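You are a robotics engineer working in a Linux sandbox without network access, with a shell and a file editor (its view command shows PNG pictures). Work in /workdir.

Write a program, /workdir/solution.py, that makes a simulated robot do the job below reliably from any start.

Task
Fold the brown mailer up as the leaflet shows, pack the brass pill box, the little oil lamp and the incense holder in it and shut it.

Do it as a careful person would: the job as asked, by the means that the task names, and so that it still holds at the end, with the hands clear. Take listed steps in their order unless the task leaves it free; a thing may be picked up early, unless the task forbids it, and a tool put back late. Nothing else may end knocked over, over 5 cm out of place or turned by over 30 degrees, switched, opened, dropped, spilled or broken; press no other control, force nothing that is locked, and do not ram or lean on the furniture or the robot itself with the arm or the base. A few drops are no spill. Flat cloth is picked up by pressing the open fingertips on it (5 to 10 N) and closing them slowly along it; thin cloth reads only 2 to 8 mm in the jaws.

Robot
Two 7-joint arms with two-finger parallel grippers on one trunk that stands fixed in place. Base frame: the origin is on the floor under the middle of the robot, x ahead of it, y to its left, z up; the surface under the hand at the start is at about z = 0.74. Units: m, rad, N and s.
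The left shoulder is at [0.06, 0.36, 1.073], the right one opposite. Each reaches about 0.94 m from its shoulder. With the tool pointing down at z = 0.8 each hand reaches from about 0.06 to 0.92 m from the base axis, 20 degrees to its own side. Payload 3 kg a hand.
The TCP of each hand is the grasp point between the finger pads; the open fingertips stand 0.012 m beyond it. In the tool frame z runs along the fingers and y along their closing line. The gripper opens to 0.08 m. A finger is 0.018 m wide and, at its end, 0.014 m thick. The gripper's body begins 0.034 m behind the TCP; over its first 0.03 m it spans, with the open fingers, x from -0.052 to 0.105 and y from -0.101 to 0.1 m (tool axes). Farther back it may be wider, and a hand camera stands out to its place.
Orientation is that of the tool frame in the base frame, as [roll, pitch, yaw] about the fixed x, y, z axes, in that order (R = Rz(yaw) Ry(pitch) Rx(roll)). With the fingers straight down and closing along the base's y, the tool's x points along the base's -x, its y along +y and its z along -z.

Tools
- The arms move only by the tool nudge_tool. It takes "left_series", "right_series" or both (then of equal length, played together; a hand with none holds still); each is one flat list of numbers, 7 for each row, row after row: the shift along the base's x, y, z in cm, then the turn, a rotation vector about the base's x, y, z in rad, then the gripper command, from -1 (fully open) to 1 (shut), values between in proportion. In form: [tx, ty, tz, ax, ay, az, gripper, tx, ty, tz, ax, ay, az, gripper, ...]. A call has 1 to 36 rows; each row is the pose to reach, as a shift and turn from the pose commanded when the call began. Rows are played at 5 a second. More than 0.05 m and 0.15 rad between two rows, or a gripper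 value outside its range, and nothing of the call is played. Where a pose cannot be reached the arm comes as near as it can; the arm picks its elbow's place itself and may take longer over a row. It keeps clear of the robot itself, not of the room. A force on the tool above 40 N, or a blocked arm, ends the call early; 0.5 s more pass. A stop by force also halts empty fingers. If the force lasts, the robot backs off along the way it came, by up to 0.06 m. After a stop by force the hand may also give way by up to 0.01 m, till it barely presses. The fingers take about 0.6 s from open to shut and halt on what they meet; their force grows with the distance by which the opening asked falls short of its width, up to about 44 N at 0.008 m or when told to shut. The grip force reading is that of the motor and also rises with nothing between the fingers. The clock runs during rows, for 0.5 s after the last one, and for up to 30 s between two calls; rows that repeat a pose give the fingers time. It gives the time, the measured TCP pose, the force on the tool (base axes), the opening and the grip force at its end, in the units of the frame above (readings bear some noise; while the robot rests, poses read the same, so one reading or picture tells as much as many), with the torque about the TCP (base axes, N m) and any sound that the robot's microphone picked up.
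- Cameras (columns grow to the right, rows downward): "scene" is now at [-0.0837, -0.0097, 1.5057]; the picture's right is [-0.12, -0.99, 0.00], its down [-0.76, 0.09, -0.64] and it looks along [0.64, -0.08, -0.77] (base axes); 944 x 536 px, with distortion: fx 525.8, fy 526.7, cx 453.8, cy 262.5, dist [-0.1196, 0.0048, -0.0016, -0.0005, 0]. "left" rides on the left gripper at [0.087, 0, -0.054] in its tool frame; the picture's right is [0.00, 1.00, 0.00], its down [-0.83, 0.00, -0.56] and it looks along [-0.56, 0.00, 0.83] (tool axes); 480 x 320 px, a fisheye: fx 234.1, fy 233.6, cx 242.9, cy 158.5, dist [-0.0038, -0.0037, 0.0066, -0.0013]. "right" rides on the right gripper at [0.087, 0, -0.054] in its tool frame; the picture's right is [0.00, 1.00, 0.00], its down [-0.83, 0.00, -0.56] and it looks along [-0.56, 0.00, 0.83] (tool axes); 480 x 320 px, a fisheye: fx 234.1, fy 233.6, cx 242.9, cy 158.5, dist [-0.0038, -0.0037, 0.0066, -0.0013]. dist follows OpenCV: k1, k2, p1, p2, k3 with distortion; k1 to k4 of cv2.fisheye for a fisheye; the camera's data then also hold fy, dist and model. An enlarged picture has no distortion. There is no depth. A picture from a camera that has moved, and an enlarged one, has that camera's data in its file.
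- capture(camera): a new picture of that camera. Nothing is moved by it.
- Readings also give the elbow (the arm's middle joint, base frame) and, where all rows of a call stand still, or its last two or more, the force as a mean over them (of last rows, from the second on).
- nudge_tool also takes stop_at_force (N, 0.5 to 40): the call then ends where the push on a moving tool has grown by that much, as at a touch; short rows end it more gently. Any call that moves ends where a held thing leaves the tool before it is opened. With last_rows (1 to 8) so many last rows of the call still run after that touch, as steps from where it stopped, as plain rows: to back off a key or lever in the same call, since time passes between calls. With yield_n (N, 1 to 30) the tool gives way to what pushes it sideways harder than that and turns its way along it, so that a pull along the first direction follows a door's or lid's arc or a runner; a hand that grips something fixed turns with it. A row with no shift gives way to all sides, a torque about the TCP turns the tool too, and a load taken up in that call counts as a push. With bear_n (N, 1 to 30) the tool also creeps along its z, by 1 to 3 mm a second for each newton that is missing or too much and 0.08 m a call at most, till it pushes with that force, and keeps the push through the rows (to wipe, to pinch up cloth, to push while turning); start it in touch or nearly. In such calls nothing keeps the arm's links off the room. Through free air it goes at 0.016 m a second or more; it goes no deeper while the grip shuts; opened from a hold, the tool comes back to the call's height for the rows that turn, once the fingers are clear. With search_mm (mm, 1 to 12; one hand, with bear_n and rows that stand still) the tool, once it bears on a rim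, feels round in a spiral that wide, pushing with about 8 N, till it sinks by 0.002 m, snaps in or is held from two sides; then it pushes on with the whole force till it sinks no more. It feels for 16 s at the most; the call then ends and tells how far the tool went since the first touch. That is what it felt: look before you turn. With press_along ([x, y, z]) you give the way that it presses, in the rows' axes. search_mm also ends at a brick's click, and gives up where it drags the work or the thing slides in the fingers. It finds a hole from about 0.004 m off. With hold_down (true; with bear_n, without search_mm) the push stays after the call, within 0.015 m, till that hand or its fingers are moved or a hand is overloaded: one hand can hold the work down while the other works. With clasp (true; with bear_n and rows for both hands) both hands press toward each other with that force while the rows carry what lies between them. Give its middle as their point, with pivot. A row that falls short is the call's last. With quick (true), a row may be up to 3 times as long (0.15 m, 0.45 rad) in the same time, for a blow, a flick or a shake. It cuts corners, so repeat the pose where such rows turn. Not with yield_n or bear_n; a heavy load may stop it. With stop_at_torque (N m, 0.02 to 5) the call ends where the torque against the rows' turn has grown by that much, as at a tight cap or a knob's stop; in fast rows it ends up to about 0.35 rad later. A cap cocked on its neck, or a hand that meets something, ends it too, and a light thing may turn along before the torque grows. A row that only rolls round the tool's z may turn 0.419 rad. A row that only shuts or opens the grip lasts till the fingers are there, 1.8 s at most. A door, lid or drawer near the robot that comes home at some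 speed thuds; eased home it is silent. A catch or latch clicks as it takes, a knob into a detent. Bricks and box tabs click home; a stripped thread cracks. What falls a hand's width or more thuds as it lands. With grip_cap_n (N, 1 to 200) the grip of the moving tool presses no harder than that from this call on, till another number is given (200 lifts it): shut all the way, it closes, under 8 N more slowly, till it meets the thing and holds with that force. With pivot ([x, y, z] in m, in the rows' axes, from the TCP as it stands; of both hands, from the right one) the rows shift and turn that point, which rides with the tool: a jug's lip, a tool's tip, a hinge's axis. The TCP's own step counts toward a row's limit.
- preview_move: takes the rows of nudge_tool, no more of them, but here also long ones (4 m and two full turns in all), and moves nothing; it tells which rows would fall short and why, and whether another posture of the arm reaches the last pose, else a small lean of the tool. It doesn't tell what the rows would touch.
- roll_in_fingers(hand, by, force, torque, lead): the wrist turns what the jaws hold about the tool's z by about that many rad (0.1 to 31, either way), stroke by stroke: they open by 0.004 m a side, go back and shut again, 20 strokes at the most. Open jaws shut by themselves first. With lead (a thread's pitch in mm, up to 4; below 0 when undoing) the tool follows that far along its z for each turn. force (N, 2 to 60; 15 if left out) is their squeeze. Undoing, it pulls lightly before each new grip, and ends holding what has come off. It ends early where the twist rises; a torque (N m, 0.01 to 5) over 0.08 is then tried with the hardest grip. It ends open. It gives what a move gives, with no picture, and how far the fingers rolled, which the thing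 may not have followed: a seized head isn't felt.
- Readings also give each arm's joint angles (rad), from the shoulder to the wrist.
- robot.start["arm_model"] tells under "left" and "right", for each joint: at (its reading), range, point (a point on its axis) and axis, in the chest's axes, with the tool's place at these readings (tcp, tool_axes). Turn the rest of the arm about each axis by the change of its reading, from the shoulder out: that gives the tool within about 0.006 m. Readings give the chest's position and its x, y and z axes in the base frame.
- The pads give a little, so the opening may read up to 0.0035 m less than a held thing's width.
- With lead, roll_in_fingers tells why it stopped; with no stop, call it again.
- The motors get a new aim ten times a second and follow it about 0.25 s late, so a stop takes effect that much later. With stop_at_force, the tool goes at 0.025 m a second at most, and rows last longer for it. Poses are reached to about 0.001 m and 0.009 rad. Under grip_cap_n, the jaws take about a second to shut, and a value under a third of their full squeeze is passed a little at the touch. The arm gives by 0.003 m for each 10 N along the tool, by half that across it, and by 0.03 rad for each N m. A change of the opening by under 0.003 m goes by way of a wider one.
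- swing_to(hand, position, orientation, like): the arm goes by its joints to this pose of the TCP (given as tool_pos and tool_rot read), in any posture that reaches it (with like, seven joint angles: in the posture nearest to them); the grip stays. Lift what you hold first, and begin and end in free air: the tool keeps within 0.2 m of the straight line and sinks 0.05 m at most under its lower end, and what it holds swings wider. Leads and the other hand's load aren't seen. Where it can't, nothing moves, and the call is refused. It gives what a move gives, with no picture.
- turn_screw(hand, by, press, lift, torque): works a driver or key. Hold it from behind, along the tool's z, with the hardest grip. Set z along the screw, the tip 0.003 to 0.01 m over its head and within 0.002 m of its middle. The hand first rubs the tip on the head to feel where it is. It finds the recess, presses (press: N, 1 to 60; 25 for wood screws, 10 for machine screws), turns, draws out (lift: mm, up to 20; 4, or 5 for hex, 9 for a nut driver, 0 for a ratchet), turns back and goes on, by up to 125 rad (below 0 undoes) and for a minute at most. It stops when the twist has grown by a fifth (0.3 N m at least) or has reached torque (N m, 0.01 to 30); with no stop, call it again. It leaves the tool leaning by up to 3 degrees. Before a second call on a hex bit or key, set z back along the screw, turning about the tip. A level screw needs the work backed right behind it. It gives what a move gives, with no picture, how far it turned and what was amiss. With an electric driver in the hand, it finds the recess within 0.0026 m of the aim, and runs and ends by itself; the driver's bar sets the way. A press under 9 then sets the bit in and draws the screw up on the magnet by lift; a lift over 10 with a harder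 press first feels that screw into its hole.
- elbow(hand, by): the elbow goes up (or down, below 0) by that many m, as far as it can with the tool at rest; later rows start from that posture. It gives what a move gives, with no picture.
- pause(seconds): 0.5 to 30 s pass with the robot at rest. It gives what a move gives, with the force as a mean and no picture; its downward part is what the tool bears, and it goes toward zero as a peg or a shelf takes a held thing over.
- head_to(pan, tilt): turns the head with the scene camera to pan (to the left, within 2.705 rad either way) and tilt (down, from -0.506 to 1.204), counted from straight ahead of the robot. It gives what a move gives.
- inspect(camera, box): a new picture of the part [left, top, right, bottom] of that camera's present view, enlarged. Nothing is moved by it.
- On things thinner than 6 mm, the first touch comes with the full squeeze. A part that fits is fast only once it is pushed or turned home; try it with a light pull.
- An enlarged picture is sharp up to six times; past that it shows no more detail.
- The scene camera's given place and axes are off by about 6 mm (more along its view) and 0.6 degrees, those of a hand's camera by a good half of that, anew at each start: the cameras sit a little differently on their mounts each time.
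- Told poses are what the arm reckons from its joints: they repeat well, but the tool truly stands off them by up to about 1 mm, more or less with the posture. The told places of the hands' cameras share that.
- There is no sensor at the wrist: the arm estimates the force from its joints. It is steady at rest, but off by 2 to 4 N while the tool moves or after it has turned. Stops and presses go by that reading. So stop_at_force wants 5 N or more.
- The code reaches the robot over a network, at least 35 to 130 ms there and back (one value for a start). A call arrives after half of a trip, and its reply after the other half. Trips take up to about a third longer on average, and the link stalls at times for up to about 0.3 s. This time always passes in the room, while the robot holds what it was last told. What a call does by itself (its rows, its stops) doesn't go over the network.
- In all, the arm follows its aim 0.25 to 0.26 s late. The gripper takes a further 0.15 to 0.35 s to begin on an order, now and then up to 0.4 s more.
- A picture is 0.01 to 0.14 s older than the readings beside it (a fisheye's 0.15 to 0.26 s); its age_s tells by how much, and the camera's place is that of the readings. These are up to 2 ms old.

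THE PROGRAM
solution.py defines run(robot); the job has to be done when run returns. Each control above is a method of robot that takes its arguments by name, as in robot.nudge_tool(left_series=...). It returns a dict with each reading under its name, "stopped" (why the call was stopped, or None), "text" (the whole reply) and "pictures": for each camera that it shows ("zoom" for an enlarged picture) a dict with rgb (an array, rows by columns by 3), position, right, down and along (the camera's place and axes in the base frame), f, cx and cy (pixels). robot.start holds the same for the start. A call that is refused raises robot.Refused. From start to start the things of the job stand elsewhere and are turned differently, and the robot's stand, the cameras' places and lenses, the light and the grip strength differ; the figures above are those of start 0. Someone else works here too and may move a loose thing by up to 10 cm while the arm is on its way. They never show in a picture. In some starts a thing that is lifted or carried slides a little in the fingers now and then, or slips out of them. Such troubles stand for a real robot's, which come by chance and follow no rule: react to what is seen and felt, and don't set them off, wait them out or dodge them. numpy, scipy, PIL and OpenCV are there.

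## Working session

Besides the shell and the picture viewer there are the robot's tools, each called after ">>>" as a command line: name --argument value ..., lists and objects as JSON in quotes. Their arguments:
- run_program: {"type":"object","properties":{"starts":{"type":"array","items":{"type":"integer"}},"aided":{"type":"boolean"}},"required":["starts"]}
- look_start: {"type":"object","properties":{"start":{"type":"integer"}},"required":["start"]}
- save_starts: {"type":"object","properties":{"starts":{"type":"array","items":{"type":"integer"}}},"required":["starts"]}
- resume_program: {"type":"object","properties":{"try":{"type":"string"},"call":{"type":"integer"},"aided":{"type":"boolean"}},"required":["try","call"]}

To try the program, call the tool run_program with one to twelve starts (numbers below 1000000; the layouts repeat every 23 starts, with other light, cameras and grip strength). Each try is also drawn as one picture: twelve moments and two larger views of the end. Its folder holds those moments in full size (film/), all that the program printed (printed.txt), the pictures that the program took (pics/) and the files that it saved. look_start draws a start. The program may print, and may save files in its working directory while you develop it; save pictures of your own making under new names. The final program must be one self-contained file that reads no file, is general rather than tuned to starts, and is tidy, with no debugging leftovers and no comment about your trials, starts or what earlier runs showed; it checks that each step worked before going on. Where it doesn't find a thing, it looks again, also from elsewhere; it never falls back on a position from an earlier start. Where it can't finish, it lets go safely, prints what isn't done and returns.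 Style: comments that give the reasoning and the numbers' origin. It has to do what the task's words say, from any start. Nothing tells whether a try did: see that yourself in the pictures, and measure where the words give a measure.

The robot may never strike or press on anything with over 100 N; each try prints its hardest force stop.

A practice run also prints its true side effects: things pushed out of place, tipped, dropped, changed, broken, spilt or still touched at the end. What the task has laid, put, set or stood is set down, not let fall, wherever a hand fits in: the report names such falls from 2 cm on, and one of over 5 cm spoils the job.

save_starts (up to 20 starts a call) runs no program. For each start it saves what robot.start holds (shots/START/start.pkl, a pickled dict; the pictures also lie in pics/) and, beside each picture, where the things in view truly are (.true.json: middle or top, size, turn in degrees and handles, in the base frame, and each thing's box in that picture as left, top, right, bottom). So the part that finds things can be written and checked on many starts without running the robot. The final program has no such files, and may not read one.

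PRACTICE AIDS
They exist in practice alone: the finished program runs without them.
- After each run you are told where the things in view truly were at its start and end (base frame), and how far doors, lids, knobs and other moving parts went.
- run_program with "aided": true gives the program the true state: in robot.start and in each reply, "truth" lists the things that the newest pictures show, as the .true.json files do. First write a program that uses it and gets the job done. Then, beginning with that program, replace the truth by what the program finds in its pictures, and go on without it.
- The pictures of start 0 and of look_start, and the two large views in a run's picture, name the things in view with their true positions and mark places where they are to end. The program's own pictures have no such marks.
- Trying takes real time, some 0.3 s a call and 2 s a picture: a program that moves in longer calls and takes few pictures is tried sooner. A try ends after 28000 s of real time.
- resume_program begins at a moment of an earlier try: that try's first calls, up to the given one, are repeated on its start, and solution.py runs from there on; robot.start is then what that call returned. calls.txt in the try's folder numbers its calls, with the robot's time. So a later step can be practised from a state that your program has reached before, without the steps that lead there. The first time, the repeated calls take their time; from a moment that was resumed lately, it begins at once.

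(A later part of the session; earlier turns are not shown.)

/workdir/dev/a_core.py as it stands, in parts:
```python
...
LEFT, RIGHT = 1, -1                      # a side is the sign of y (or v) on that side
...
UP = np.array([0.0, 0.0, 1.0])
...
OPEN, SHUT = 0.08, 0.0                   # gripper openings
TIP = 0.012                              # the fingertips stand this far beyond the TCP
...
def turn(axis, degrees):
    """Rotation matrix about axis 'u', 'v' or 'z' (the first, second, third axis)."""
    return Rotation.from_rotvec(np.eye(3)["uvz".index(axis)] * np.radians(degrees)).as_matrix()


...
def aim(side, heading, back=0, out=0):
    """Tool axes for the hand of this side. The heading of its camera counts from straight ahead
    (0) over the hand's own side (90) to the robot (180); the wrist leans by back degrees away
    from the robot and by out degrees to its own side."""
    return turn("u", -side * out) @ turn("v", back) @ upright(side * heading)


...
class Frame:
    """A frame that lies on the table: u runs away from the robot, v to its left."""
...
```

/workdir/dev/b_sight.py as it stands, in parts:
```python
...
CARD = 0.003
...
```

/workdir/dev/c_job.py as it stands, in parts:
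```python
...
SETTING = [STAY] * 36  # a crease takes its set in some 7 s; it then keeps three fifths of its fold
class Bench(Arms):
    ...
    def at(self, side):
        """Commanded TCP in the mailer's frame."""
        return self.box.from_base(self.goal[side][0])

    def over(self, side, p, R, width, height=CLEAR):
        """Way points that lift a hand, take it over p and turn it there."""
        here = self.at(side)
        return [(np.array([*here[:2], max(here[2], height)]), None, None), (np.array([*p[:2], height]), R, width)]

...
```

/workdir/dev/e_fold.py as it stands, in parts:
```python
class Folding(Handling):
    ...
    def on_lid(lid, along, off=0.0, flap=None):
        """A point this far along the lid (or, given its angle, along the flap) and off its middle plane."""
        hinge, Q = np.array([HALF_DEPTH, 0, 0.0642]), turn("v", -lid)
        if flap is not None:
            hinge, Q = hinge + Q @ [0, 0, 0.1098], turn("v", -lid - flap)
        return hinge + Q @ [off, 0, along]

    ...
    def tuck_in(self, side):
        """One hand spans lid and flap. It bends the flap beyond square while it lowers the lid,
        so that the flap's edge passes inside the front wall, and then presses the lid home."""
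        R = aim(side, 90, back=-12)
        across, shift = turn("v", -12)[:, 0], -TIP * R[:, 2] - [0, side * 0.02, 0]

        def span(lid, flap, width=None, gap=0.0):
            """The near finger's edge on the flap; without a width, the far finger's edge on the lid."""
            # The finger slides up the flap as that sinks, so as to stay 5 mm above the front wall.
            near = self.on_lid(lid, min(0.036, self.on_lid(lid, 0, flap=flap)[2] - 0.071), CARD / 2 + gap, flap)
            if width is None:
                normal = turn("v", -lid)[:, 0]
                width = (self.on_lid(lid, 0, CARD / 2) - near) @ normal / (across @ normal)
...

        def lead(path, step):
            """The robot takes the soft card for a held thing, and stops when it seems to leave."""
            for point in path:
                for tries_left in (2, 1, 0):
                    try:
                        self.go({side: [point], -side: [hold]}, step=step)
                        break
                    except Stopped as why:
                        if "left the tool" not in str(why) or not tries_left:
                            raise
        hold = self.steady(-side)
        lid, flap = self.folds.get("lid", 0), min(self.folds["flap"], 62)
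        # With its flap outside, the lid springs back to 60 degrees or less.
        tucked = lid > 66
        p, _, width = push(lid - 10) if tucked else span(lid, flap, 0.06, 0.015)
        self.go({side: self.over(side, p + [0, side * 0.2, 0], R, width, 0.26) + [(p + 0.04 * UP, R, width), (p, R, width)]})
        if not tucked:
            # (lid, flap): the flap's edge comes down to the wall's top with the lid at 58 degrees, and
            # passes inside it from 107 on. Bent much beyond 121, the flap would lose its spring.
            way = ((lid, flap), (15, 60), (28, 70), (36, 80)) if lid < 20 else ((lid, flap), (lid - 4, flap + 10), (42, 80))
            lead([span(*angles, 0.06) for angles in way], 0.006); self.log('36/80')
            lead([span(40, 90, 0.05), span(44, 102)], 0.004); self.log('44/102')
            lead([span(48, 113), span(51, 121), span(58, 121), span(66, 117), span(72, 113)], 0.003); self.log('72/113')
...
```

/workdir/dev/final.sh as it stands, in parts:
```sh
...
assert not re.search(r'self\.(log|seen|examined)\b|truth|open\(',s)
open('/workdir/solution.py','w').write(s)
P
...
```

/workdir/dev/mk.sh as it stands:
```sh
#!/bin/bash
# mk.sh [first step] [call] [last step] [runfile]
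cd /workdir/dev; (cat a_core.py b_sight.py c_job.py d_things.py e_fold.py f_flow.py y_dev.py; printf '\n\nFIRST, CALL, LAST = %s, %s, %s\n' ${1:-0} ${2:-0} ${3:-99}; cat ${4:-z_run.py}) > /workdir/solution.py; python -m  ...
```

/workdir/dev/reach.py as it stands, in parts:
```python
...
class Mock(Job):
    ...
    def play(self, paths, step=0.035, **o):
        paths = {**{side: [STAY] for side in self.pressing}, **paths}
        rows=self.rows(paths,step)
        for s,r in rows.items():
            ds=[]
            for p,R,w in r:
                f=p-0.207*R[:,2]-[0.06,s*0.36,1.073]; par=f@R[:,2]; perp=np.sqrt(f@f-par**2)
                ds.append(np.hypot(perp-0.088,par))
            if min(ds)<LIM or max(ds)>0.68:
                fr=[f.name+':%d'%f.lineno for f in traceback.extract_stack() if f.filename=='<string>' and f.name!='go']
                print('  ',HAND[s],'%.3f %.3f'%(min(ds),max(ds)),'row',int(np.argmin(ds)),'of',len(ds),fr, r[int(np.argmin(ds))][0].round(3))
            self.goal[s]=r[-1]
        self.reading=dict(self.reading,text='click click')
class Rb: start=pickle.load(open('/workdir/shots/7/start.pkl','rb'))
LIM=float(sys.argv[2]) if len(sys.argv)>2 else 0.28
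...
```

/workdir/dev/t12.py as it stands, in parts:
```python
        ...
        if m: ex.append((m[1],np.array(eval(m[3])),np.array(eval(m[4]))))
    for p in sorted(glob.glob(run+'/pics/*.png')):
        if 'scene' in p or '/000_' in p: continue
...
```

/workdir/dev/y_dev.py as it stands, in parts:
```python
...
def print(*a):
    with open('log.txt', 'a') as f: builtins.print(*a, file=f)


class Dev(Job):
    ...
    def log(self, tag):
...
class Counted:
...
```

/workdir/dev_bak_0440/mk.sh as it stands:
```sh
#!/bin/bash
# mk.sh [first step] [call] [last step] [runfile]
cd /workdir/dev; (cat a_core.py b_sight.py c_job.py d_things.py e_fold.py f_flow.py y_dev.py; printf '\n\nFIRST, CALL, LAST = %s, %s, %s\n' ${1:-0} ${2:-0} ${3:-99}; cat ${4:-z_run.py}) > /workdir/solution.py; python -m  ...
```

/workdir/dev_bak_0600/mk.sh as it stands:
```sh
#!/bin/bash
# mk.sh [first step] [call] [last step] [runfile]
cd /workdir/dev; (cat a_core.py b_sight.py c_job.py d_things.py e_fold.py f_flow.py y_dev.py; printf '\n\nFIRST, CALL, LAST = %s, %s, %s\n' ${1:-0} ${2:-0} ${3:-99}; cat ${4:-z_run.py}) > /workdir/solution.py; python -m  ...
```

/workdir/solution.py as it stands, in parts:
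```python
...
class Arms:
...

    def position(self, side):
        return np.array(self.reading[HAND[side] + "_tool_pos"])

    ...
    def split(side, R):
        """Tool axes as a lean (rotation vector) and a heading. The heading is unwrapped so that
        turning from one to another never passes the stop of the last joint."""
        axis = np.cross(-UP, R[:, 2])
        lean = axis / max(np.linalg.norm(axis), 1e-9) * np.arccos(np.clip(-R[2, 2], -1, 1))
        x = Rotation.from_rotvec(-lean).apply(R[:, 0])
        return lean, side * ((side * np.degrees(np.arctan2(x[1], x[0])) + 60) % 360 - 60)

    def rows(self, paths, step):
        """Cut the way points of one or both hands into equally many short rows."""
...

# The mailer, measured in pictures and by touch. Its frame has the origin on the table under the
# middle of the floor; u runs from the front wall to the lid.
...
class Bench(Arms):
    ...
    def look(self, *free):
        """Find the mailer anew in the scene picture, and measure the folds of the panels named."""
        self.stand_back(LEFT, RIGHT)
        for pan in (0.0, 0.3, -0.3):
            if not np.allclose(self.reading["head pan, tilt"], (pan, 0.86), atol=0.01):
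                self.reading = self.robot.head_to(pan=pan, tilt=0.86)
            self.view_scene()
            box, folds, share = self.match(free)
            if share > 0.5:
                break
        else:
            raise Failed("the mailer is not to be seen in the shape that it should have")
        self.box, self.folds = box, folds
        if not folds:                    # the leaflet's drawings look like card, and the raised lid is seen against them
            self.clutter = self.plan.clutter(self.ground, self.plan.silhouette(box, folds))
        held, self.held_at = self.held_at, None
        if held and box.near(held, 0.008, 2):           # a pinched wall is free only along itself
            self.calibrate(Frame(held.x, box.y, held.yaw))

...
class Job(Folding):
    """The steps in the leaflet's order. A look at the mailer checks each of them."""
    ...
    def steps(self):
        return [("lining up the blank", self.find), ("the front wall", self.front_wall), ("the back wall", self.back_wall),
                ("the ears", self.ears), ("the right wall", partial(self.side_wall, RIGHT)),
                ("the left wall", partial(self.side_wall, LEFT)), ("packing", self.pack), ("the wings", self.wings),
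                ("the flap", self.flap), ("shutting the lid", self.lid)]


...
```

```bash
cd /workdir && cat > dev/replay.py <<'P'
"""Replay a run's pictures through its own solution.py: prints the box frames that it believed."""
import sys, json, glob, pickle, inspect, numpy as np, cv2
run_dir=sys.argv[1]
exec(open(sys.argv[2] if len(sys.argv)>2 else run_dir+'/solution.py').read())
def load(f):
    d=json.load(open(f[:-4]+'.json')); d['rgb']=cv2.imread(f)[...,::-1].copy()
    for k in ('position','right','down','along'): d[k]=np.array(d[k])
    return d
pics=[p for p in sorted(glob.glob(run_dir+'/pics/*.png')) if '/000_' not in p]
class Rb:
    start=pickle.load(open('/workdir/shots/7/start.pkl','rb'))
    class Refused(Exception): pass
    last=''
    def capture(self,camera):
        p=pics.pop(0); assert camera in p,(camera,p); self.last=p.split('/')[-1]
        return {'pictures':{camera:load(p)}}
    def head_to(self,pan,tilt): return dict(J.reading,**{'head pan, tilt':(pan,tilt)})
    def swing_to(self,**k): return J.reading
class Mock(Job):
    def width(self,side):
        f=inspect.currentframe().f_back
        return f.f_locals['width'] if f.f_code.co_name=='pick_up' else 0.003
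    def position(self,side): return self.goal[side][0] if side in self.goal else Job.position(self,side)
    def play(self, paths, step=0.035, **o):
        for s,r in self.rows(paths,step).items(): self.goal[s]=r[-1]
        self.reading=dict(self.reading,text='click click')
    def match(self,free):
        b,f,s=Job.match(self,free)
        print(self.robot.last,'%.4f %.4f %.1f share %.2f'%(b.x,b.y,b.yaw,s),*('%s=%.0f'%(n,f[n]) for n in free)); return b,f,s
    def calibrate(self,known):
        print('    calibrate by %.1f %.1f %.1f'%((known.x-self.box.x)*1e3,(known.y-self.box.y)*1e3,known.yaw-self.box.yaw)); Job.calibrate(self,known)
    def look_from_left(self,*n):
        Job.look_from_left(self,*n); print('    left',[self.folds[k] for k in n])
J=Mock(Rb())
for name,step in J.steps():
    print('==',name)
    try: step()
    except (Failed,IndexError,AssertionError) as e: print('END',repr(e)); break
e=J.camera_error; print('camera error',e.x,e.y,e.yaw)
P
python dev/replay.py runs/061_start71
```

```text
== lining up the blank
003_scene.png 0.5697 0.0537 -1.2 share 0.98
020_scene.png 0.5697 0.0539 -1.2 share 0.97
037_scene.png 0.5697 0.0537 -1.2 share 0.98
055_scene.png 0.5697 0.0537 -1.2 share 0.98
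066_scene.png 0.5162 0.0018 -0.2 share 0.79
    calibrate by -13.4 -1.8 0.6
078_scene.png 0.4881 -0.0001 2.5 share 0.77
    calibrate by 1.3 0.1 -1.5
090_scene.png 0.4918 -0.0001 -0.3 share 0.77
    calibrate by -1.2 0.1 -0.3
== the front wall
108_scene.png 0.4928 -0.0006 -0.8 share 0.97 front wall=100
== the back wall
133_scene.png 0.4855 0.0013 -1.6 share 0.87 back wall=79
== the ears
164_scene.png 0.4820 0.0006 -2.4 share 0.88 back wall=77 left front ear=80 right front ear=80 left back ear=75 right back ear=76
    calibrate by 3.6 0.0 0.8
    left [80, 84]
== the right wall
182_scene.png 0.4846 0.0016 -1.9 share 0.88 right side wall=49 back wall=71
    calibrate by 0.9 0.0 0.2
203_scene.png 0.4860 0.0036 -1.5 share 0.99 right side wall=88 right wall top=98 right inner wall=92 back wall=92
== the left wall
217_scene.png 0.4842 0.0021 -1.2 share 0.98 left side wall=49 back wall=85
    calibrate by 1.8 0.0 -0.3
237_scene.png 0.4854 0.0027 -3.0 share 0.99 left side wall=88 left wall top=102 left inner wall=85 back wall=92
== packing
243_scene.png 0.4851 0.0029 -2.9 share 0.99 lid=2
260_scene.png 0.4851 0.0029 -2.9 share 1.00 lid=2
277_scene.png 0.4849 -0.0011 -2.9 share 0.99 lid=1
288_scene.png 0.4847 -0.0012 -2.9 share 0.99 lid=1
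304_scene.png 0.4851 0.0070 -2.9 share 0.98 lid=1
== the wings
315_scene.png 0.4839 0.0064 -2.7 share 1.00 left wing=96 lid=-1
326_scene.png 0.4835 0.0068 -2.7 share 1.00 right wing=96 lid=-1
== the flap
333_scene.png 0.4837 0.0065 -2.7 share 1.00 flap=55 lid=-2
== shutting the lid
356_scene.png 0.4726 0.0097 1.1 share 0.92 lid=78
    left [42]
379_scene.png 0.4671 0.0099 1.4 share 1.00 lid=78
    left [48]
402_scene.png 0.4645 0.0104 2.4 share 0.98 lid=78
    left [78]
END Failed('the card springs back or is missed')
camera error -0.00711014986155617 0.002175554313412872 -0.437383642624527
```

```bash
cd /workdir; grep -n "def steady" -A75 dev/e_fold.py | grep -n "log"; cat > dev/z_t1.py <<'P'
STAGE = [{"front wall": 90, "back wall": 90, "left wing": 93, "right wing": 93, "flap": 52, "lid": -2,
          **{h + " " + n: 90 for h in ("left", "right") for n in ("front ear", "back ear", "side wall", "wall top", "inner wall")}}]


class Watch(Dev):
    def go(self, paths, **o):
        try:
            Dev.go(self, paths, **o)
        finally:
            self.reading = {**self.reading, 'truth': self.robot.capture(camera='scene').get('truth')}
            self.log('go')


def run(robot):
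    j = Watch(Counted(robot, CALL)); j.folds.update(STAGE[0]); j.box = Frame(0.4837, 0.0065, -2.7)
    j.reading = {**j.reading, 'truth': j.robot.capture(camera='scene').get('truth')}; j.log('begin')
    try:
        j.tuck_in(LEFT)
    except Stopped as why:
        print(why)
P
dev/mk.sh 9 292 99 z_t1.py; for r in 73 75 83 70 81 85 72; do python dev/replay.py runs/061_start$r > /tmp/rp$r.txt 2>&1 & done; wait; for r in 73 75 83 70 81 85 72; do echo == $r; grep calib /tmp/rp$r.txt | tr '\n' ';' | sed 's/ *calibrate by//g'; echo; tail -5 /tmp/rp$r.txt; head -2 /tmp/rp$r.txt | tail -1; done
```

```text
9:339-        self.go({side: [hold, STAY, STAY]}, step=0.003); self.log('backstop')
52:382-            lead([span(*angles, 0.06) for angles in way], 0.006); self.log('36/80')
53:383-            lead([span(40, 90, 0.05), span(44, 102)], 0.004); self.log('44/102')
54:384-            lead([span(48, 113), span(51, 121), span(58, 121), span(66, 117), span(72, 113)], 0.003); self.log('72/113')
55:385-            lead([push(73)], 0.002); self.log('let go')
58:388-        self.go({side: [push(angle) for angle in angles] + [STAY, STAY]}, step=0.003); self.log('95')
59:389-        self.go({side: [(self.at(side) + 0.06 * UP, None, None)]}, step=0.01); self.log('up')
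== 73
 1.2 9.4 -0.1; 0.0 -0.3 -0.1; -1.1 0.0 -0.2; 0.8 0.0 0.4; -0.9 0.0 -0.2;
299_scene.png 0.4967 0.0072 -0.9 share 0.93 flap=84 lid=2
== shutting the lid
323_scene.png 0.4865 0.0079 -0.3 share 1.00 lid=102
    left [90]
camera error 4.98834104433743e-05 0.010982315168287727 -0.21263919384089136
003_scene.png 0.5597 0.0229 12.9 share 0.97
== 75
 -4.8 2.8 0.5; 0.3 0.2 -0.1; 0.9 0.0 -0.3; 0.2 0.0 0.3; 0.4 0.0 -0.2;
310_scene.png 0.4862 0.0107 0.7 share 0.84 flap=52 lid=-10
== shutting the lid
332_scene.png 0.4867 0.0097 0.9 share 0.99 lid=78
    left [90]
camera error -0.0030760976273532803 0.0009621284517559248 0.23327298243871675
003_scene.png 0.5575 -0.1796 -4.6 share 0.94
== 83
 1.2 -8.5 0.5; -0.2 0.4 -0.8; 1.2 0.0 0.4; 1.3 0.0 0.4; 1.1 0.0 0.1;
301_scene.png 0.5400 -0.0037 0.2 share 0.95 flap=51 lid=-2
== shutting the lid
324_scene.png 0.5380 -0.0023 1.8 share 0.88 lid=78
    left [84]
camera error 0.004650165762047687 -0.013894424588752344 0.6311044234529187
003_scene.png 0.5484 -0.0864 -1.0 share 0.76
== 70
 -6.0 -13.4 -0.2; -0.5 0.5 -0.5; 0.0 0.0 0.4; -0.8 0.0 -0.2; 0.6 0.0 0.1;
285_scene.png 0.4934 -0.0010 -0.4 share 0.97 flap=64 lid=1
== shutting the lid
308_scene.png 0.4908 0.0006 0.5 share 1.00 lid=102
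    left [90]
camera error -0.006743811762891572 -0.010009810150503312 -0.3354843294588423
003_scene.png 0.5244 -0.1180 -12.1 share 0.87
== 81
 -7.6 -0.3 0.8; -1.0 -2.5 0.2; 2.6 0.0 -0.5; 1.5 0.0 0.5; -0.2 0.0 -0.0;
280_scene.png 0.5294 -0.0086 1.8 share 0.92 flap=52 lid=-3
== shutting the lid
302_scene.png 0.5251 -0.0069 4.4 share 0.81 lid=78
    left [84]
camera error -0.004528283764973384 -0.013009259406944794 1.0534571977501914
003_scene.png 0.5760 -0.1135 -8.7 share 0.73
== 85
 -5.5 -6.6 -0.5; -1.6 0.4 -0.1; 2.5 0.0 0.9; -0.3 0.0 0.1; 1.0 0.0 -0.2;
314_scene.png 0.5388 -0.0006 -3.3 share 0.99 flap=49 lid=0
== shutting the lid
336_scene.png 0.5375 -0.0016 -2.8 share 0.95 lid=78
    left [84]
camera error -0.0038950528805348217 -0.007562692727025393 0.15334179684574734
003_scene.png 0.5609 -0.0571 2.8 share 0.79
== 72
 -6.9 1.2 -0.3; 0.1 0.1 0.1; 0.2 0.0 0.4; 1.0 0.0 0.0; -0.4 0.0 -0.2;
310_scene.png 0.5423 -0.0002 -2.1 share 1.00 flap=55 lid=2
== shutting the lid
333_scene.png 0.5405 0.0010 -0.7 share 1.00 lid=91
    left [90]
camera error -0.005970302833301577 0.0009589595627551008 0.03684037049712843
003_scene.png 0.5676 -0.1234 20.3 share 0.81
```

>>> resume_program --try "061_start71" --call 292 --aided true

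```text
start 71: the program ran to its end; ended at 849 s after 41 calls; force stops 0; side effects: none; picture: runs/062_start71/film.png
truly, at the start (base frame, m): brown mailer middle [0.559, 0.051, 0.741], turned -92.0 degrees; brass pill box middle [0.521, 0.329, 0.751], turned 59.0 degrees; brown mailer inside top [0.563, 0.051, 0.743], turned -92.0 degrees; little oil lamp middle [0.717, -0.14, 0.75], turned -138.0 degrees; incense holder middle [0.607, -0.264, 0.751], turned -165.0 degrees; brown mailer right inner wall middle [0.553, -0.148, 0.741], turned to 0.0 degrees (shut 90.0, open 0.0); brown mailer right wall top middle [0.554, -0.114, 0.741], turned to 0.0 degrees (shut 90.0, open 0.0); brown mailer right front ear middle [0.469, -0.066, 0.741], turned to -0.0 degrees (shut 90.0, open 0.0); brown mailer right outer wall middle [0.555, -0.079, 0.741], turned to -0.0 degrees (shut 90.0, open 0.0); brown mailer left inner wall middle [0.564, 0.25, 0.741], turned to 0.0 degrees (shut 90.0, open 0.0); brown mailer left wall top middle [0.563, 0.216, 0.741], turned to 0.0 degrees (shut 90.0, open 0.0); brown mailer left outer wall middle [0.562, 0.181, 0.741], turned to -0.0 degrees (shut 90.0, open 0.0); brown mailer right back ear middle [0.642, -0.071, 0.741], turned to 0.0 degrees (shut 90.0, open 0.0); brown mailer left front ear middle [0.475, 0.174, 0.741], turned to -0.0 degrees (shut 90.0, open 0.0); brown mailer left back ear middle [0.649, 0.169, 0.741], turned to 0.0 degrees (shut 90.0, open 0.0); brown mailer front wall middle [0.471, 0.054, 0.741], turned to 0.0 degrees (shut 90.0, open 0.0)
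truly, at the end (base frame, m): brown mailer middle [0.475, 0.007, 0.741], turned -92.0 degrees; brass pill box middle [0.479, 0.047, 0.754], turned 59.0 degrees; brown mailer inside top [0.479, 0.007, 0.743], turned -92.0 degrees; little oil lamp middle [0.473, -0.035, 0.753], turned -92.0 degrees; incense holder middle [0.46, 0.008, 0.754], turned -167.0 degrees; brown mailer lid middle [0.476, 0.007, 0.802], turned to 91.0 degrees (shut 90.0, open 0.0); brown mailer tuck flap middle [0.421, 0.009, 0.772], turned to 88.6 degrees (shut 90.0, open 0.0); brown mailer front wall middle [0.418, 0.009, 0.773], turned to 89.1 degrees (shut 90.0, open 0.0); brown mailer right wall top middle [0.473, -0.088, 0.805], turned to 88.3 degrees (shut 90.0, open 0.0); brown mailer right lid wing middle [0.474, -0.078, 0.779], turned to 93.6 degrees (shut 90.0, open 0.0); brown mailer right front ear middle [0.441, -0.087, 0.772], turned to 89.5 degrees (shut 90.0, open 0.0); brown mailer right inner wall middle [0.473, -0.084, 0.774], turned to 91.1 degrees (shut 90.0, open 0.0); brown mailer right outer wall middle [0.472, -0.091, 0.773], turned to 89.6 degrees (shut 90.0, open 0.0); brown mailer back wall middle [0.531, 0.005, 0.773], turned to 91.2 degrees (shut 90.0, open 0.0); brown mailer left wall top middle [0.478, 0.102, 0.805], turned to 88.6 degrees (shut 90.0, open 0.0); brown mailer right back ear middle [0.503, -0.089, 0.771], turned to 89.5 degrees (shut 90.0, open 0.0)
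truly, parts that move: brown mailer right inner wall turns from 90 (shut) to 0 (open) degrees: 0 at the start, 0 to 110.8 on the way, 91.1 at the end; brown mailer right wall top turns from 90 (shut) to 0 (open) degrees: 0 at the start, 0 to 99.2 on the way, 88.3 at the end; brown mailer right front ear turns from 90 (shut) to 0 (open) degrees: -0 at the start, -24 to 140.2 on the way, 89.5 at the end; brown mailer right outer wall turns from 90 (shut) to 0 (open) degrees: -0 at the start, -0 to 90.4 on the way, 89.6 at the end; brown mailer left inner wall turns from 90 (shut) to 0 (open) degrees: 0 at the start, 0 to 117.7 on the way, 90.6 at the end; brown mailer left wall top turns from 90 (shut) to 0 (open) degrees: 0 at the start, -0.5 to 98 on the way, 88.6 at the end; brown mailer left outer wall turns from 90 (shut) to 0 (open) degrees: -0 at the start, -0 to 90.4 on the way, 89.6 at the end; brown mailer right back ear turns from 90 (shut) to 0 (open) degrees: 0 at the start, -1.3 to 130.2 on the way, 89.5 at the end
```

```bash
cd /workdir && ls runs | tail -3; cat runs/062_start71/log.txt
```

```text
061_start83
061_start85
062_start71
begin | l F2,-1,-3 w80 q-0.0/0.7 r F-1,-2,0 w80 q-0.7/0.9 | box -2,-1 y0  llw=94 lwt=89 #293
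go | l F2,-2,0 w80 q-0.0/0.7 r F0,-2,2 w61 q0.4/0.3 | box -2,-1 y0  bw=90 fw=90 rbe=90 rfe=90 riw=91 rlw=94 row=90 rwt=88 tf=53 #295
go | l F2,-2,-2 w80 q-0.0/0.7 r F-1,-2,11 w61 q0.4/0.3 | box -2,-1 y0  #297
backstop | l F2,-2,-2 w80 q-0.0/0.7 r F-1,-2,11 w61 q0.4/0.3 | box -2,-1 y0  #297
go | l F0,-3,2 w60 q-0.3/0.7 r F0,-1,9 w61 q0.4/0.3 | box -2,-1 y0  #299
go | l F1,-3,3 w60 q-0.3/0.7 r F1,0,8 w61 q0.4/0.3 | box -2,-1 y0  tf=59 #301
go | l F1,-2,1 w60 q-0.3/0.6 r F1,-1,8 w61 q0.4/0.3 | box -2,-1 y0  lid=15 tf=65 #303
go | l F1,-3,4 w60 q-0.4/0.5 r F0,-1,9 w61 q0.4/0.3 | box -2,-1 y0  lid=27 tf=72 #305
go | l F0,-3,3 w60 q-0.4/0.5 r F1,0,8 w61 q0.4/0.3 | box -2,-1 y0  lid=35 tf=81 #307
36/80 | l F0,-3,3 w60 q-0.4/0.5 r F1,0,8 w61 q0.4/0.3 | box -2,-1 y0  #307
go | l F-3,-1,3 w51 q-0.5/0.4 r F1,-1,8 w61 q0.4/0.3 | box -2,-1 y0  lid=40 tf=92 #309
go | l F-3,-1,5 w44 q-0.5/0.4 r F1,-1,8 w61 q0.4/0.3 | box -2,-1 y0  lid=44 tf=104 #311
44/102 | l F-3,-1,5 w44 q-0.5/0.4 r F1,-1,8 w61 q0.4/0.3 | box -2,-1 y0  #311
go | l F-2,-2,6 w44 q-0.5/0.4 r F0,0,9 w61 q0.4/0.3 | box -2,-1 y0  tf=116 #313
go | l F-3,-1,6 w43 q-0.5/0.4 r F0,0,9 w61 q0.4/0.3 | box -2,-1 y0  lid=48 tf=123 #315
go | l F4,-3,4 w62 q-0.6/0.4 r F-1,-1,9 w61 q0.4/0.3 | box -3,-1 y0  lid=52 #317
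go | l F-2,1,6 w62 q-0.6/0.3 r F0,-1,8 w61 q0.4/0.3 | box -3,-1 y0  lid=60 tf=118 #319
!! #320 nudge_tool stopped in row 3 (left hand): the held thing left the tool; the commanded pose is now the measured one []
go | l F0,-3,2 w68 q-0.6/0.3 r F0,-1,2 w61 q0.4/0.3 | box -9,0 y1  tf=128 #321
go | l F5,-1,2 w56 q-0.6/0.3 r F-2,0,9 w61 q0.4/0.3 | box -9,0 y1  lid=62 #323
72/113 | l F5,-1,2 w56 q-0.6/0.3 r F-2,0,9 w61 q0.4/0.3 | box -9,0 y1  #323
go | l F7,-3,4 w80 q-0.6/0.3 r F-2,0,8 w61 q0.4/0.3 | box -9,0 y1  lid=65 tf=105 #325
let go | l F7,-3,4 w80 q-0.6/0.3 r F-2,0,8 w61 q0.4/0.3 | box -9,0 y1  #325
go | l F1,-2,7 w80 q-0.7/0.3 r F-1,0,8 w61 q0.4/0.3 | box -9,0 y1  lid=91 tf=88 #327
95 | l F1,-2,7 w80 q-0.7/0.3 r F-1,0,8 w61 q0.4/0.3 | box -9,0 y1  #327
go | l F1,-4,-3 w80 q-0.5/0.4 r F-1,0,8 w61 q0.4/0.3 | box -9,0 y1  #329
up | l F1,-4,-3 w80 q-0.5/0.4 r F-1,0,8 w61 q0.4/0.3 | box -9,0 y1  #329
go | l F0,-3,-1 w80 q-0.5/0.4 r F0,1,-1 w61 q0.5/0.3 | box -9,0 y1  #331
go | l F0,-2,0 w80 q-0.5/0.4 r F-2,1,0 w61 q0.4/0.7 | box -9,0 y1  #333
```

```bash
cd /workdir; cat dev/sub.py; cp -r dev dev_bak_0855; python - <<'P'
import re
f='/workdir/dev/e_fold.py'; s=open(f).read()
a=s.index('        R = aim(side, 90, back=-12)\n        across'); b=s.index('        def lead(path, step):')
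s=s[:a]+'''        # The opening stays the same throughout: the gripper makes small changes by way of a wide one.
        R, width = aim(side, 90, back=-12), 0.045
        across, shift = turn("v", -12)[:, 0], -TIP * R[:, 2] - [0, side * 0.02, 0]

        def span(lid, flap, gap=0.0):
            """The near finger's edge on the flap, 36 mm from its crease, or as much nearer as it
            takes for the far finger's edge to lie on the lid."""
            near, crease = (self.on_lid(lid, along, CARD / 2 + gap, flap) for along in (0.036, 0))
            normal = turn("v", -lid)[:, 0]
            too_deep = (self.on_lid(lid, 0, CARD / 2) - near - width * across) @ normal
            near += max(too_deep, 0) * (crease - near) / ((crease - near) @ normal)
            return near + width / 2 * across + shift, R, width

        def push(lid):
            """The far finger stays on its spot of the lid: sliding would drag the box."""
            return self.on_lid(lid, 0.064, CARD / 2) - OPEN / 2 * across + shift, R, OPEN

'''+s[b:]
a=s.index('        p, _, width = push(lid - 10)'); b=s.index('        self.go({side: [(self.at(side) + 0.06 * UP, None, None)]}, step=0.01); self.log(\'up\')')
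s=s[:a]+'''        p, _, opening = push(lid - 10) if tucked else span(lid, flap, 0.015)
        self.go({side: self.over(side, p + [0, side * 0.2, 0], R, opening, 0.26) + [(p + 0.04 * UP, R, opening), (p, R, opening)]})
        if not tucked:
            # (lid, flap): the flap's edge comes down to the wall's top with the lid at 58 degrees, and
            # passes inside it from 107 on. Bent much beyond 121, the flap would lose its spring.
            way = ((lid, flap), (15, 60), (28, 70), (36, 80)) if lid < 20 else ((lid, flap), (lid - 4, flap + 10), (42, 80))
            lead([span(*angles) for angles in way], 0.006); self.log('36/80')
            way = ((40, 90), (44, 102), (48, 113), (52, 120), (60, 120), (68, 115), (75, 110))
            lead([span(*angles) for angles in way], 0.003); self.log('75/110')
            lead([push(76)], 0.002); self.log('let go')
        # The last degrees beyond shut are the arm's give under the 10 N or so that the flap's friction takes.
        angles = (*range(int(lid - 5) if tucked else 80, 93, 4), 94)
        self.go({side: [push(angle) for angle in angles] + SETTING}, step=0.003); self.log('94')
'''+s[b:]
open(f,'w').write(s)
P
cd dev && python - <<'P'
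exec(open('off.py').read())
on=Job.on_lid; across=turn("v",-12)[:,0]; width=0.045
for lid,flap in ((0,52),(15,60),(28,70),(36,80),(40,90),(44,102),(48,113),(52,120),(60,120),(68,115),(75,110)):
    near, crease = (on(lid, along, CARD / 2, flap) for along in (0.036, 0))
    normal = turn("v", -lid)[:, 0]
    too_deep = (on(lid, 0, CARD / 2) - near - width * across) @ normal
    near += max(too_deep, 0) * (crease - near) / ((crease - near) @ normal)
    far=near+width*across
    print(lid,flap,'s %.1f'%(np.linalg.norm(near-crease)*1e3),'deep %.1f'%(too_deep*1e3),'along %.1f'%(np.linalg.norm(far-on(lid,0))*1e3),(near*1e3).round(1),'edge',(on(lid,0.058,flap=flap)*1e3).round(1))
P
./mk.sh 9 292 99 z_t1.py
```

```text
def sub(f,a,b,n=1):
    s=open(f).read(); assert s.count(a)>=1,(f,a); assert n!=1 or s.count(a)==1,(f,a,s.count(a)); open(f,'w').write(s.replace(a,b))
def between(f,a,b,new):
    s=open(f).read(); i=s.index(a); j=s.index(b,i) if b else len(s); open(f,'w').write(s[:i]+new+s[j:])
0 52 s 36.0 deep -15.1 along 143.5 [ 29.1   0.  197.3] edge [ 10.8   0.  209.7]
15 60 s 36.0 deep -13.0 along 127.6 [ -6.3   0.  181. ] edge [-27.9   0.  185.3]
28 70 s 36.0 deep -8.4 along 111.6 [-30.9   0.  157.6] edge [-52.5   0.  153.1]
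36 80 s 36.0 deep -4.4 along 99.4 [-41.1   0.  138.6] edge [-60.2   0.  127.6]
40 90 s 36.0 deep -2.2 along 90.3 [-42.6   0.  126.3] edge [-58.5   0.  111. ]
44 102 s 36.0 deep -1.1 along 80.0 [-41.1   0.  114.2] edge [-52.2   0.   95.1]
48 113 s 36.0 deep -1.2 along 70.7 [-38.2   0.  104.1] edge [-44.    0.   82.8]
52 120 s 36.0 deep -1.0 along 64.2 [-36.5   0.   96.4] edge [-38.1   0.   74.4]
60 120 s 32.2 deep 3.3 along 61.6 [-40.1   0.   86.9] edge [-38.6   0.   61.1]
68 115 s 25.4 deep 9.6 along 63.1 [-45.5   0.   79.9] edge [-42.3   0.   47.4]
75 110 s 19.6 deep 15.4 along 64.4 [-49.3   0.   73. ] edge [-44.5   0.   34.8]
```

>>> resume_program --try "061_start71" --call 292 --aided true

```text
start 71: the program ran to its end; ended at 851 s after 40 calls; force stops 0; side effects: none; picture: runs/063_start71/film.png
truly, at the start (base frame, m): brown mailer middle [0.559, 0.051, 0.741], turned -92.0 degrees; brass pill box middle [0.521, 0.329, 0.751], turned 59.0 degrees; brown mailer inside top [0.563, 0.051, 0.743], turned -92.0 degrees; little oil lamp middle [0.717, -0.14, 0.75], turned -138.0 degrees; incense holder middle [0.607, -0.264, 0.751], turned -165.0 degrees; brown mailer right inner wall middle [0.553, -0.148, 0.741], turned to 0.0 degrees (shut 90.0, open 0.0); brown mailer right wall top middle [0.554, -0.114, 0.741], turned to 0.0 degrees (shut 90.0, open 0.0); brown mailer right front ear middle [0.469, -0.066, 0.741], turned to -0.0 degrees (shut 90.0, open 0.0); brown mailer right outer wall middle [0.555, -0.079, 0.741], turned to -0.0 degrees (shut 90.0, open 0.0); brown mailer left inner wall middle [0.564, 0.25, 0.741], turned to 0.0 degrees (shut 90.0, open 0.0); brown mailer left wall top middle [0.563, 0.216,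 0.741], turned to 0.0 degrees (shut 90.0, open 0.0); brown mailer left outer wall middle [0.562, 0.181, 0.741], turned to -0.0 degrees (shut 90.0, open 0.0); brown mailer right back ear middle [0.642, -0.071, 0.741], turned to 0.0 degrees (shut 90.0, open 0.0); brown mailer left front ear middle [0.475, 0.174, 0.741], turned to -0.0 degrees (shut 90.0, open 0.0); brown mailer left back ear middle [0.649, 0.169, 0.741], turned to 0.0 degrees (shut 90.0, open 0.0); brown mailer front wall middle [0.471, 0.054, 0.741], turned to 0.0 degrees (shut 90.0, open 0.0)
truly, at the end (base frame, m): brown mailer middle [0.482, 0.006, 0.741], turned -93.0 degrees; little oil lamp middle [0.478, -0.036, 0.753], turned -93.0 degrees; incense holder middle [0.465, 0.008, 0.754], turned -168.0 degrees; brown mailer lid middle [0.482, 0.006, 0.802], turned to 91.2 degrees (shut 90.0, open 0.0); brown mailer front wall middle [0.425, 0.009, 0.773], turned to 89.1 degrees (shut 90.0, open 0.0); brown mailer right wall top middle [0.477, -0.089, 0.805], turned to 88.3 degrees (shut 90.0, open 0.0); brown mailer right inner wall middle [0.477, -0.086, 0.774], turned to 91.0 degrees (shut 90.0, open 0.0); brown mailer right outer wall middle [0.477, -0.093, 0.773], turned to 89.6 degrees (shut 90.0, open 0.0); brown mailer left wall top middle [0.487, 0.101, 0.805], turned to 88.7 degrees (shut 90.0, open 0.0); brown mailer back wall middle [0.537, 0.003, 0.773], turned to 91.2 degrees (shut 90.0, open 0.0); brown mailer left lid wing middle [0.487, 0.091, 0.779], turned to 93.8 degrees (shut 90.0, open 0.0); brown mailer right back ear middle [0.507, -0.091, 0.771], turned to 89.5 degrees (shut 90.0, open 0.0); brown mailer left inner wall middle [0.486, 0.097, 0.774], turned to 90.7 degrees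 (shut 90.0, open 0.0); brown mailer left outer wall middle [0.487, 0.104, 0.773], turned to 89.6 degrees (shut 90.0, open 0.0)
truly, parts that move: brown mailer right inner wall turns from 90 (shut) to 0 (open) degrees: 0 at the start, 0 to 91.2 on the way, 91 at the end; brown mailer right wall top turns from 90 (shut) to 0 (open) degrees: 0 at the start, 0 to 88.3 on the way, 88.3 at the end; brown mailer right front ear turns from 90 (shut) to 0 (open) degrees: -0 at the start, -0 to -0 on the way, -0 at the end; brown mailer right outer wall turns from 90 (shut) to 0 (open) degrees: -0 at the start, -0 to 90.1 on the way, 89.6 at the end; brown mailer left inner wall turns from 90 (shut) to 0 (open) degrees: 0 at the start, 0 to 90.7 on the way, 90.7 at the end; brown mailer left wall top turns from 90 (shut) to 0 (open) degrees: 0 at the start, 0 to 88.8 on the way, 88.7 at the end; brown mailer left outer wall turns from 90 (shut) to 0 (open) degrees: -0 at the start, -0 to 89.6 on the way, 89.6 at the end; brown mailer right back ear turns from 90 (shut) to 0 (open) degrees: 0 at the start, 0 to 89.6 on the way, 89.5 at the end
```

```bash
cd /workdir; grep -v '^[0-9lbu]' runs/063_start71/log.txt | sed 's/ q[-0-9./]*//g'
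```

```text
go | l F2,-2,0 w80 r F0,-2,2 w61 | box -2,-1 y0  bw=90 fw=90 rbe=90 riw=91 rlw=94 row=90 rwt=88 tf=53 #295
go | l F2,-2,-2 w80 r F-1,-2,11 w61 | box -2,-1 y0  #297
go | l F0,-3,1 w45 r F0,-1,9 w61 | box -2,-1 y0  #299
go | l F0,-2,3 w45 r F1,0,8 w61 | box -2,-1 y0  tf=60 #301
go | l F1,-2,2 w45 r F1,-1,8 w61 | box -2,-1 y0  lid=14 tf=65 #303
go | l F2,-3,0 w45 r F1,-1,8 w61 | box -2,-1 y0  lid=27 tf=71 #305
go | l F0,-3,4 w45 r F1,0,8 w61 | box -2,-1 y0  liw=91 lid=36 tf=80 #307
go | l F-3,-1,5 w45 r F1,0,8 w61 | box -2,-1 y0  lid=40 tf=91 #309
go | l F-3,-3,4 w45 r F0,0,8 w61 | box -2,-1 y0  lid=45 tf=104 #311
go | l F-2,-2,6 w45 r F1,0,8 w61 | box -2,-1 y0  tf=116 #313
go | l F-2,-3,6 w45 r F0,0,8 w61 | box -2,-1 y0  lid=48 tf=121 #315
go | l F0,-2,8 w46 r F0,0,9 w61 | box -2,-1 y0  lid=55 #317
go | l F3,-2,6 w46 r F0,0,9 w61 | box -2,-1 y0  lid=63 tf=118 #319
go | l F3,-4,6 w46 r F0,0,9 w61 | box -2,-1 y0  lid=70 tf=115 #321
go | l F4,-2,1 w80 r F-1,0,8 w61 | box -2,-1 y0  lid=73 tf=102 #323
go | l F1,-2,4 w80 r F0,0,8 w61 | box -2,-1 y0  low=90 lid=91 #326
go | l F0,-1,-1 w80 r F0,0,8 w61 | box -2,-1 y0  #328
go | l F1,-1,0 w80 r F0,0,-1 w61 | box -2,-1 y0  #330
go | l F1,-1,1 w80 r F0,-1,-1 w61 | box -2,-1 y0  #332
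```

```bash
cd /workdir; sed -i 's/Frame(0.4837, 0.0065, -2.7)/Frame(0.4877, 0.0085, -1.7)/' dev/z_t1.py && dev/mk.sh 9 292 99 z_t1.py
```

```text
(no output)
```

>>> resume_program --try "061_start71" --call 292 --aided true

```text
start 71: the program ran to its end; ended at 852 s after 40 calls; force stops 0; side effects: none; picture: runs/064_start71/film.png
truly, at the start (base frame, m): brown mailer middle [0.559, 0.051, 0.741], turned -92.0 degrees; brass pill box middle [0.521, 0.329, 0.751], turned 59.0 degrees; brown mailer inside top [0.563, 0.051, 0.743], turned -92.0 degrees; little oil lamp middle [0.717, -0.14, 0.75], turned -138.0 degrees; incense holder middle [0.607, -0.264, 0.751], turned -165.0 degrees; brown mailer right inner wall middle [0.553, -0.148, 0.741], turned to 0.0 degrees (shut 90.0, open 0.0); brown mailer right wall top middle [0.554, -0.114, 0.741], turned to 0.0 degrees (shut 90.0, open 0.0); brown mailer right front ear middle [0.469, -0.066, 0.741], turned to -0.0 degrees (shut 90.0, open 0.0); brown mailer right outer wall middle [0.555, -0.079, 0.741], turned to -0.0 degrees (shut 90.0, open 0.0); brown mailer left inner wall middle [0.564, 0.25, 0.741], turned to 0.0 degrees (shut 90.0, open 0.0); brown mailer left wall top middle [0.563, 0.216, 0.741], turned to 0.0 degrees (shut 90.0, open 0.0); brown mailer left outer wall middle [0.562, 0.181, 0.741], turned to -0.0 degrees (shut 90.0, open 0.0); brown mailer right back ear middle [0.642, -0.071, 0.741], turned to 0.0 degrees (shut 90.0, open 0.0); brown mailer left front ear middle [0.475, 0.174, 0.741], turned to -0.0 degrees (shut 90.0, open 0.0); brown mailer left back ear middle [0.649, 0.169, 0.741], turned to 0.0 degrees (shut 90.0, open 0.0); brown mailer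 front wall middle [0.471, 0.054, 0.741], turned to 0.0 degrees (shut 90.0, open 0.0)
truly, at the end (base frame, m): brown mailer middle [0.481, 0.007, 0.741], turned -93.0 degrees; little oil lamp middle [0.478, -0.035, 0.753], turned -93.0 degrees; incense holder middle [0.465, 0.009, 0.754], turned -168.0 degrees; brown mailer lid middle [0.482, 0.007, 0.802], turned to 91.2 degrees (shut 90.0, open 0.0); brown mailer front wall middle [0.424, 0.01, 0.773], turned to 89.1 degrees (shut 90.0, open 0.0); brown mailer right wall top middle [0.477, -0.088, 0.805], turned to 88.4 degrees (shut 90.0, open 0.0); brown mailer right lid wing middle [0.478, -0.078, 0.779], turned to 93.6 degrees (shut 90.0, open 0.0); brown mailer right inner wall middle [0.477, -0.084, 0.774], turned to 91.0 degrees (shut 90.0, open 0.0); brown mailer right outer wall middle [0.477, -0.091, 0.773], turned to 89.6 degrees (shut 90.0, open 0.0); brown mailer back wall middle [0.537, 0.004, 0.773], turned to 91.2 degrees (shut 90.0, open 0.0); brown mailer left wall top middle [0.486, 0.102, 0.805], turned to 88.6 degrees (shut 90.0, open 0.0); brown mailer right back ear middle [0.508, -0.089, 0.771], turned to 89.5 degrees (shut 90.0, open 0.0); brown mailer left lid wing middle [0.486, 0.092, 0.779], turned to 93.7 degrees (shut 90.0, open 0.0); brown mailer left inner wall middle [0.486, 0.098, 0.774], turned to 90.7 degrees (shut 90.0, open 0.0); brown mailer left outer wall middle [0.486, 0.105, 0.773], turned to 89.6 degrees (shut 90.0, open 0.0)
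truly, parts that move: brown mailer right inner wall turns from 90 (shut) to 0 (open) degrees: 0 at the start, 0 to 91.2 on the way, 91 at the end; brown mailer right wall top turns from 90 (shut) to 0 (open) degrees: 0 at the start, 0 to 88.4 on the way, 88.4 at the end; brown mailer right front ear turns from 90 (shut) to 0 (open) degrees: -0 at the start, -0 to -0 on the way, -0 at the end; brown mailer right outer wall turns from 90 (shut) to 0 (open) degrees: -0 at the start, -0 to 89.9 on the way, 89.6 at the end; brown mailer left inner wall turns from 90 (shut) to 0 (open) degrees: 0 at the start, 0 to 90.7 on the way, 90.7 at the end; brown mailer left wall top turns from 90 (shut) to 0 (open) degrees: 0 at the start, 0 to 88.8 on the way, 88.6 at the end; brown mailer left outer wall turns from 90 (shut) to 0 (open) degrees: -0 at the start, -0 to 89.6 on the way, 89.6 at the end; brown mailer right back ear turns from 90 (shut) to 0 (open) degrees: 0 at the start, 0 to 89.5 on the way, 89.5 at the end
```

```bash
cd /workdir && grep -v '^[0-9lbu]' runs/064_start71/log.txt | sed 's/ q[-0-9./]*//g'; sed -i 's/Frame(0.4877, 0.0085, -1.7)/Frame(0.4757, 0.0025, -3.7)/' dev/z_t1.py && dev/mk.sh 9 292 99 z_t1.py
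```

```text
go | l F2,-3,1 w80 r F-1,-1,1 w60 | box -7,-2 y-1  bw=90 fw=90 rbe=90 riw=91 rlw=94 row=90 rwt=88 tf=53 #295
go | l F2,-3,-2 w80 r F-1,-1,10 w60 | box -7,-2 y-1  #297
go | l F1,-2,2 w45 r F-1,0,9 w60 | box -7,-2 y-1  #299
go | l F2,-3,2 w45 r F0,0,8 w60 | box -7,-2 y-1  tf=56 #301
go | l F2,-2,2 w45 r F0,0,8 w60 | box -7,-2 y-1  lid=15 tf=64 #303
go | l F2,-3,1 w45 r F0,0,8 w60 | box -7,-2 y-1  lid=28 tf=70 #305
go | l F0,-3,4 w45 r F0,0,8 w60 | box -7,-2 y-1  lid=37 tf=82 #307
go | l F-4,-3,5 w45 r F0,0,8 w60 | box -7,-2 y-1  liw=91 lid=41 tf=94 #309
go | l F-3,-2,4 w45 r F-1,0,8 w60 | box -7,-2 y-1  lid=39 tf=111 #311
go | l F-3,-2,6 w45 r F-1,0,9 w60 | box -7,-2 y-1  lid=41 tf=120 #313
go | l F-3,-3,5 w45 r F-1,1,9 w60 | box -7,-2 y-1  lid=45 tf=126 #315
go | l F1,-4,6 w46 r F-1,0,9 w60 | box -7,-2 y-1  lid=52 tf=128 #317
go | l F1,-5,6 w46 r F-1,0,9 w60 | box -7,-2 y-1  lid=60 tf=125 #319
go | l F0,0,8 w46 r F-1,0,9 w60 | box -7,-2 y-1  lid=68 tf=124 #321
go | l F4,-2,2 w80 r F-2,0,9 w60 | box -7,-2 y-1  lid=72 tf=103 #323
go | l F1,-1,6 w80 r F-1,0,8 w60 | box -7,-2 y-1  low=90 lid=91 #326
go | l F1,-2,0 w80 r F-1,0,8 w60 | box -7,-2 y-1  #328
go | l F1,-1,-2 w80 r F0,1,0 w60 | box -7,-2 y-1  #330
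go | l F-1,-3,-1 w80 r F0,2,-1 w60 | box -7,-2 y-1  #332
```

>>> resume_program --try "061_start71" --call 292 --aided true

```text
start 71: the program ran to its end; ended at 857 s after 48 calls; force stops 0; side effects: none; picture: runs/065_start71/film.png
truly, at the start (base frame, m): brown mailer middle [0.559, 0.051, 0.741], turned -92.0 degrees; brass pill box middle [0.521, 0.329, 0.751], turned 59.0 degrees; brown mailer inside top [0.563, 0.051, 0.743], turned -92.0 degrees; little oil lamp middle [0.717, -0.14, 0.75], turned -138.0 degrees; incense holder middle [0.607, -0.264, 0.751], turned -165.0 degrees; brown mailer right inner wall middle [0.553, -0.148, 0.741], turned to 0.0 degrees (shut 90.0, open 0.0); brown mailer right wall top middle [0.554, -0.114, 0.741], turned to 0.0 degrees (shut 90.0, open 0.0); brown mailer right front ear middle [0.469, -0.066, 0.741], turned to -0.0 degrees (shut 90.0, open 0.0); brown mailer right outer wall middle [0.555, -0.079, 0.741], turned to -0.0 degrees (shut 90.0, open 0.0); brown mailer left inner wall middle [0.564, 0.25, 0.741], turned to 0.0 degrees (shut 90.0, open 0.0); brown mailer left wall top middle [0.563, 0.216, 0.741], turned to 0.0 degrees (shut 90.0, open 0.0); brown mailer left outer wall middle [0.562, 0.181, 0.741], turned to -0.0 degrees (shut 90.0, open 0.0); brown mailer right back ear middle [0.642, -0.071, 0.741], turned to 0.0 degrees (shut 90.0, open 0.0); brown mailer left front ear middle [0.475, 0.174, 0.741], turned to -0.0 degrees (shut 90.0, open 0.0); brown mailer left back ear middle [0.649, 0.169, 0.741], turned to 0.0 degrees (shut 90.0, open 0.0); brown mailer front wall middle [0.471, 0.054, 0.741], turned to 0.0 degrees (shut 90.0, open 0.0)
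truly, at the end (base frame, m): brown mailer middle [0.483, 0.006, 0.741], turned -93.0 degrees; little oil lamp middle [0.479, -0.037, 0.753], turned -93.0 degrees; incense holder middle [0.467, 0.008, 0.754], turned -168.0 degrees; brown mailer lid middle [0.483, 0.006, 0.802], turned to 91.2 degrees (shut 90.0, open 0.0); brown mailer front wall middle [0.426, 0.009, 0.773], turned to 89.1 degrees (shut 90.0, open 0.0); brown mailer right wall top middle [0.478, -0.09, 0.805], turned to 88.2 degrees (shut 90.0, open 0.0); brown mailer right lid wing middle [0.479, -0.08, 0.779], turned to 93.6 degrees (shut 90.0, open 0.0); brown mailer right inner wall middle [0.478, -0.086, 0.774], turned to 91.2 degrees (shut 90.0, open 0.0); brown mailer right outer wall middle [0.478, -0.093, 0.773], turned to 89.6 degrees (shut 90.0, open 0.0); brown mailer left wall top middle [0.489, 0.101, 0.805], turned to 88.7 degrees (shut 90.0, open 0.0); brown mailer back wall middle [0.539, 0.002, 0.773], turned to 91.2 degrees (shut 90.0, open 0.0); brown mailer right back ear middle [0.509, -0.091, 0.771], turned to 89.5 degrees (shut 90.0, open 0.0); brown mailer left lid wing middle [0.489, 0.091, 0.779], turned to 93.8 degrees (shut 90.0, open 0.0); brown mailer left inner wall middle [0.488, 0.097, 0.774], turned to 90.6 degrees (shut 90.0, open 0.0); brown mailer left outer wall middle [0.489, 0.104, 0.773], turned to 89.6 degrees (shut 90.0, open 0.0)
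truly, parts that move: brown mailer right inner wall turns from 90 (shut) to 0 (open) degrees: 0 at the start, 0 to 91.2 on the way, 91.2 at the end; brown mailer right wall top turns from 90 (shut) to 0 (open) degrees: 0 at the start, 0 to 88.2 on the way, 88.2 at the end; brown mailer right front ear turns from 90 (shut) to 0 (open) degrees: -0 at the start, -0 to -0 on the way, -0 at the end; brown mailer right outer wall turns from 90 (shut) to 0 (open) degrees: -0 at the start, -0 to 89.7 on the way, 89.6 at the end; brown mailer left inner wall turns from 90 (shut) to 0 (open) degrees: 0 at the start, 0 to 90.6 on the way, 90.6 at the end; brown mailer left wall top turns from 90 (shut) to 0 (open) degrees: 0 at the start, 0 to 88.8 on the way, 88.7 at the end; brown mailer left outer wall turns from 90 (shut) to 0 (open) degrees: -0 at the start, -0 to 89.6 on the way, 89.6 at the end; brown mailer right back ear turns from 90 (shut) to 0 (open) degrees: 0 at the start, 0 to 89.5 on the way, 89.5 at the end
```

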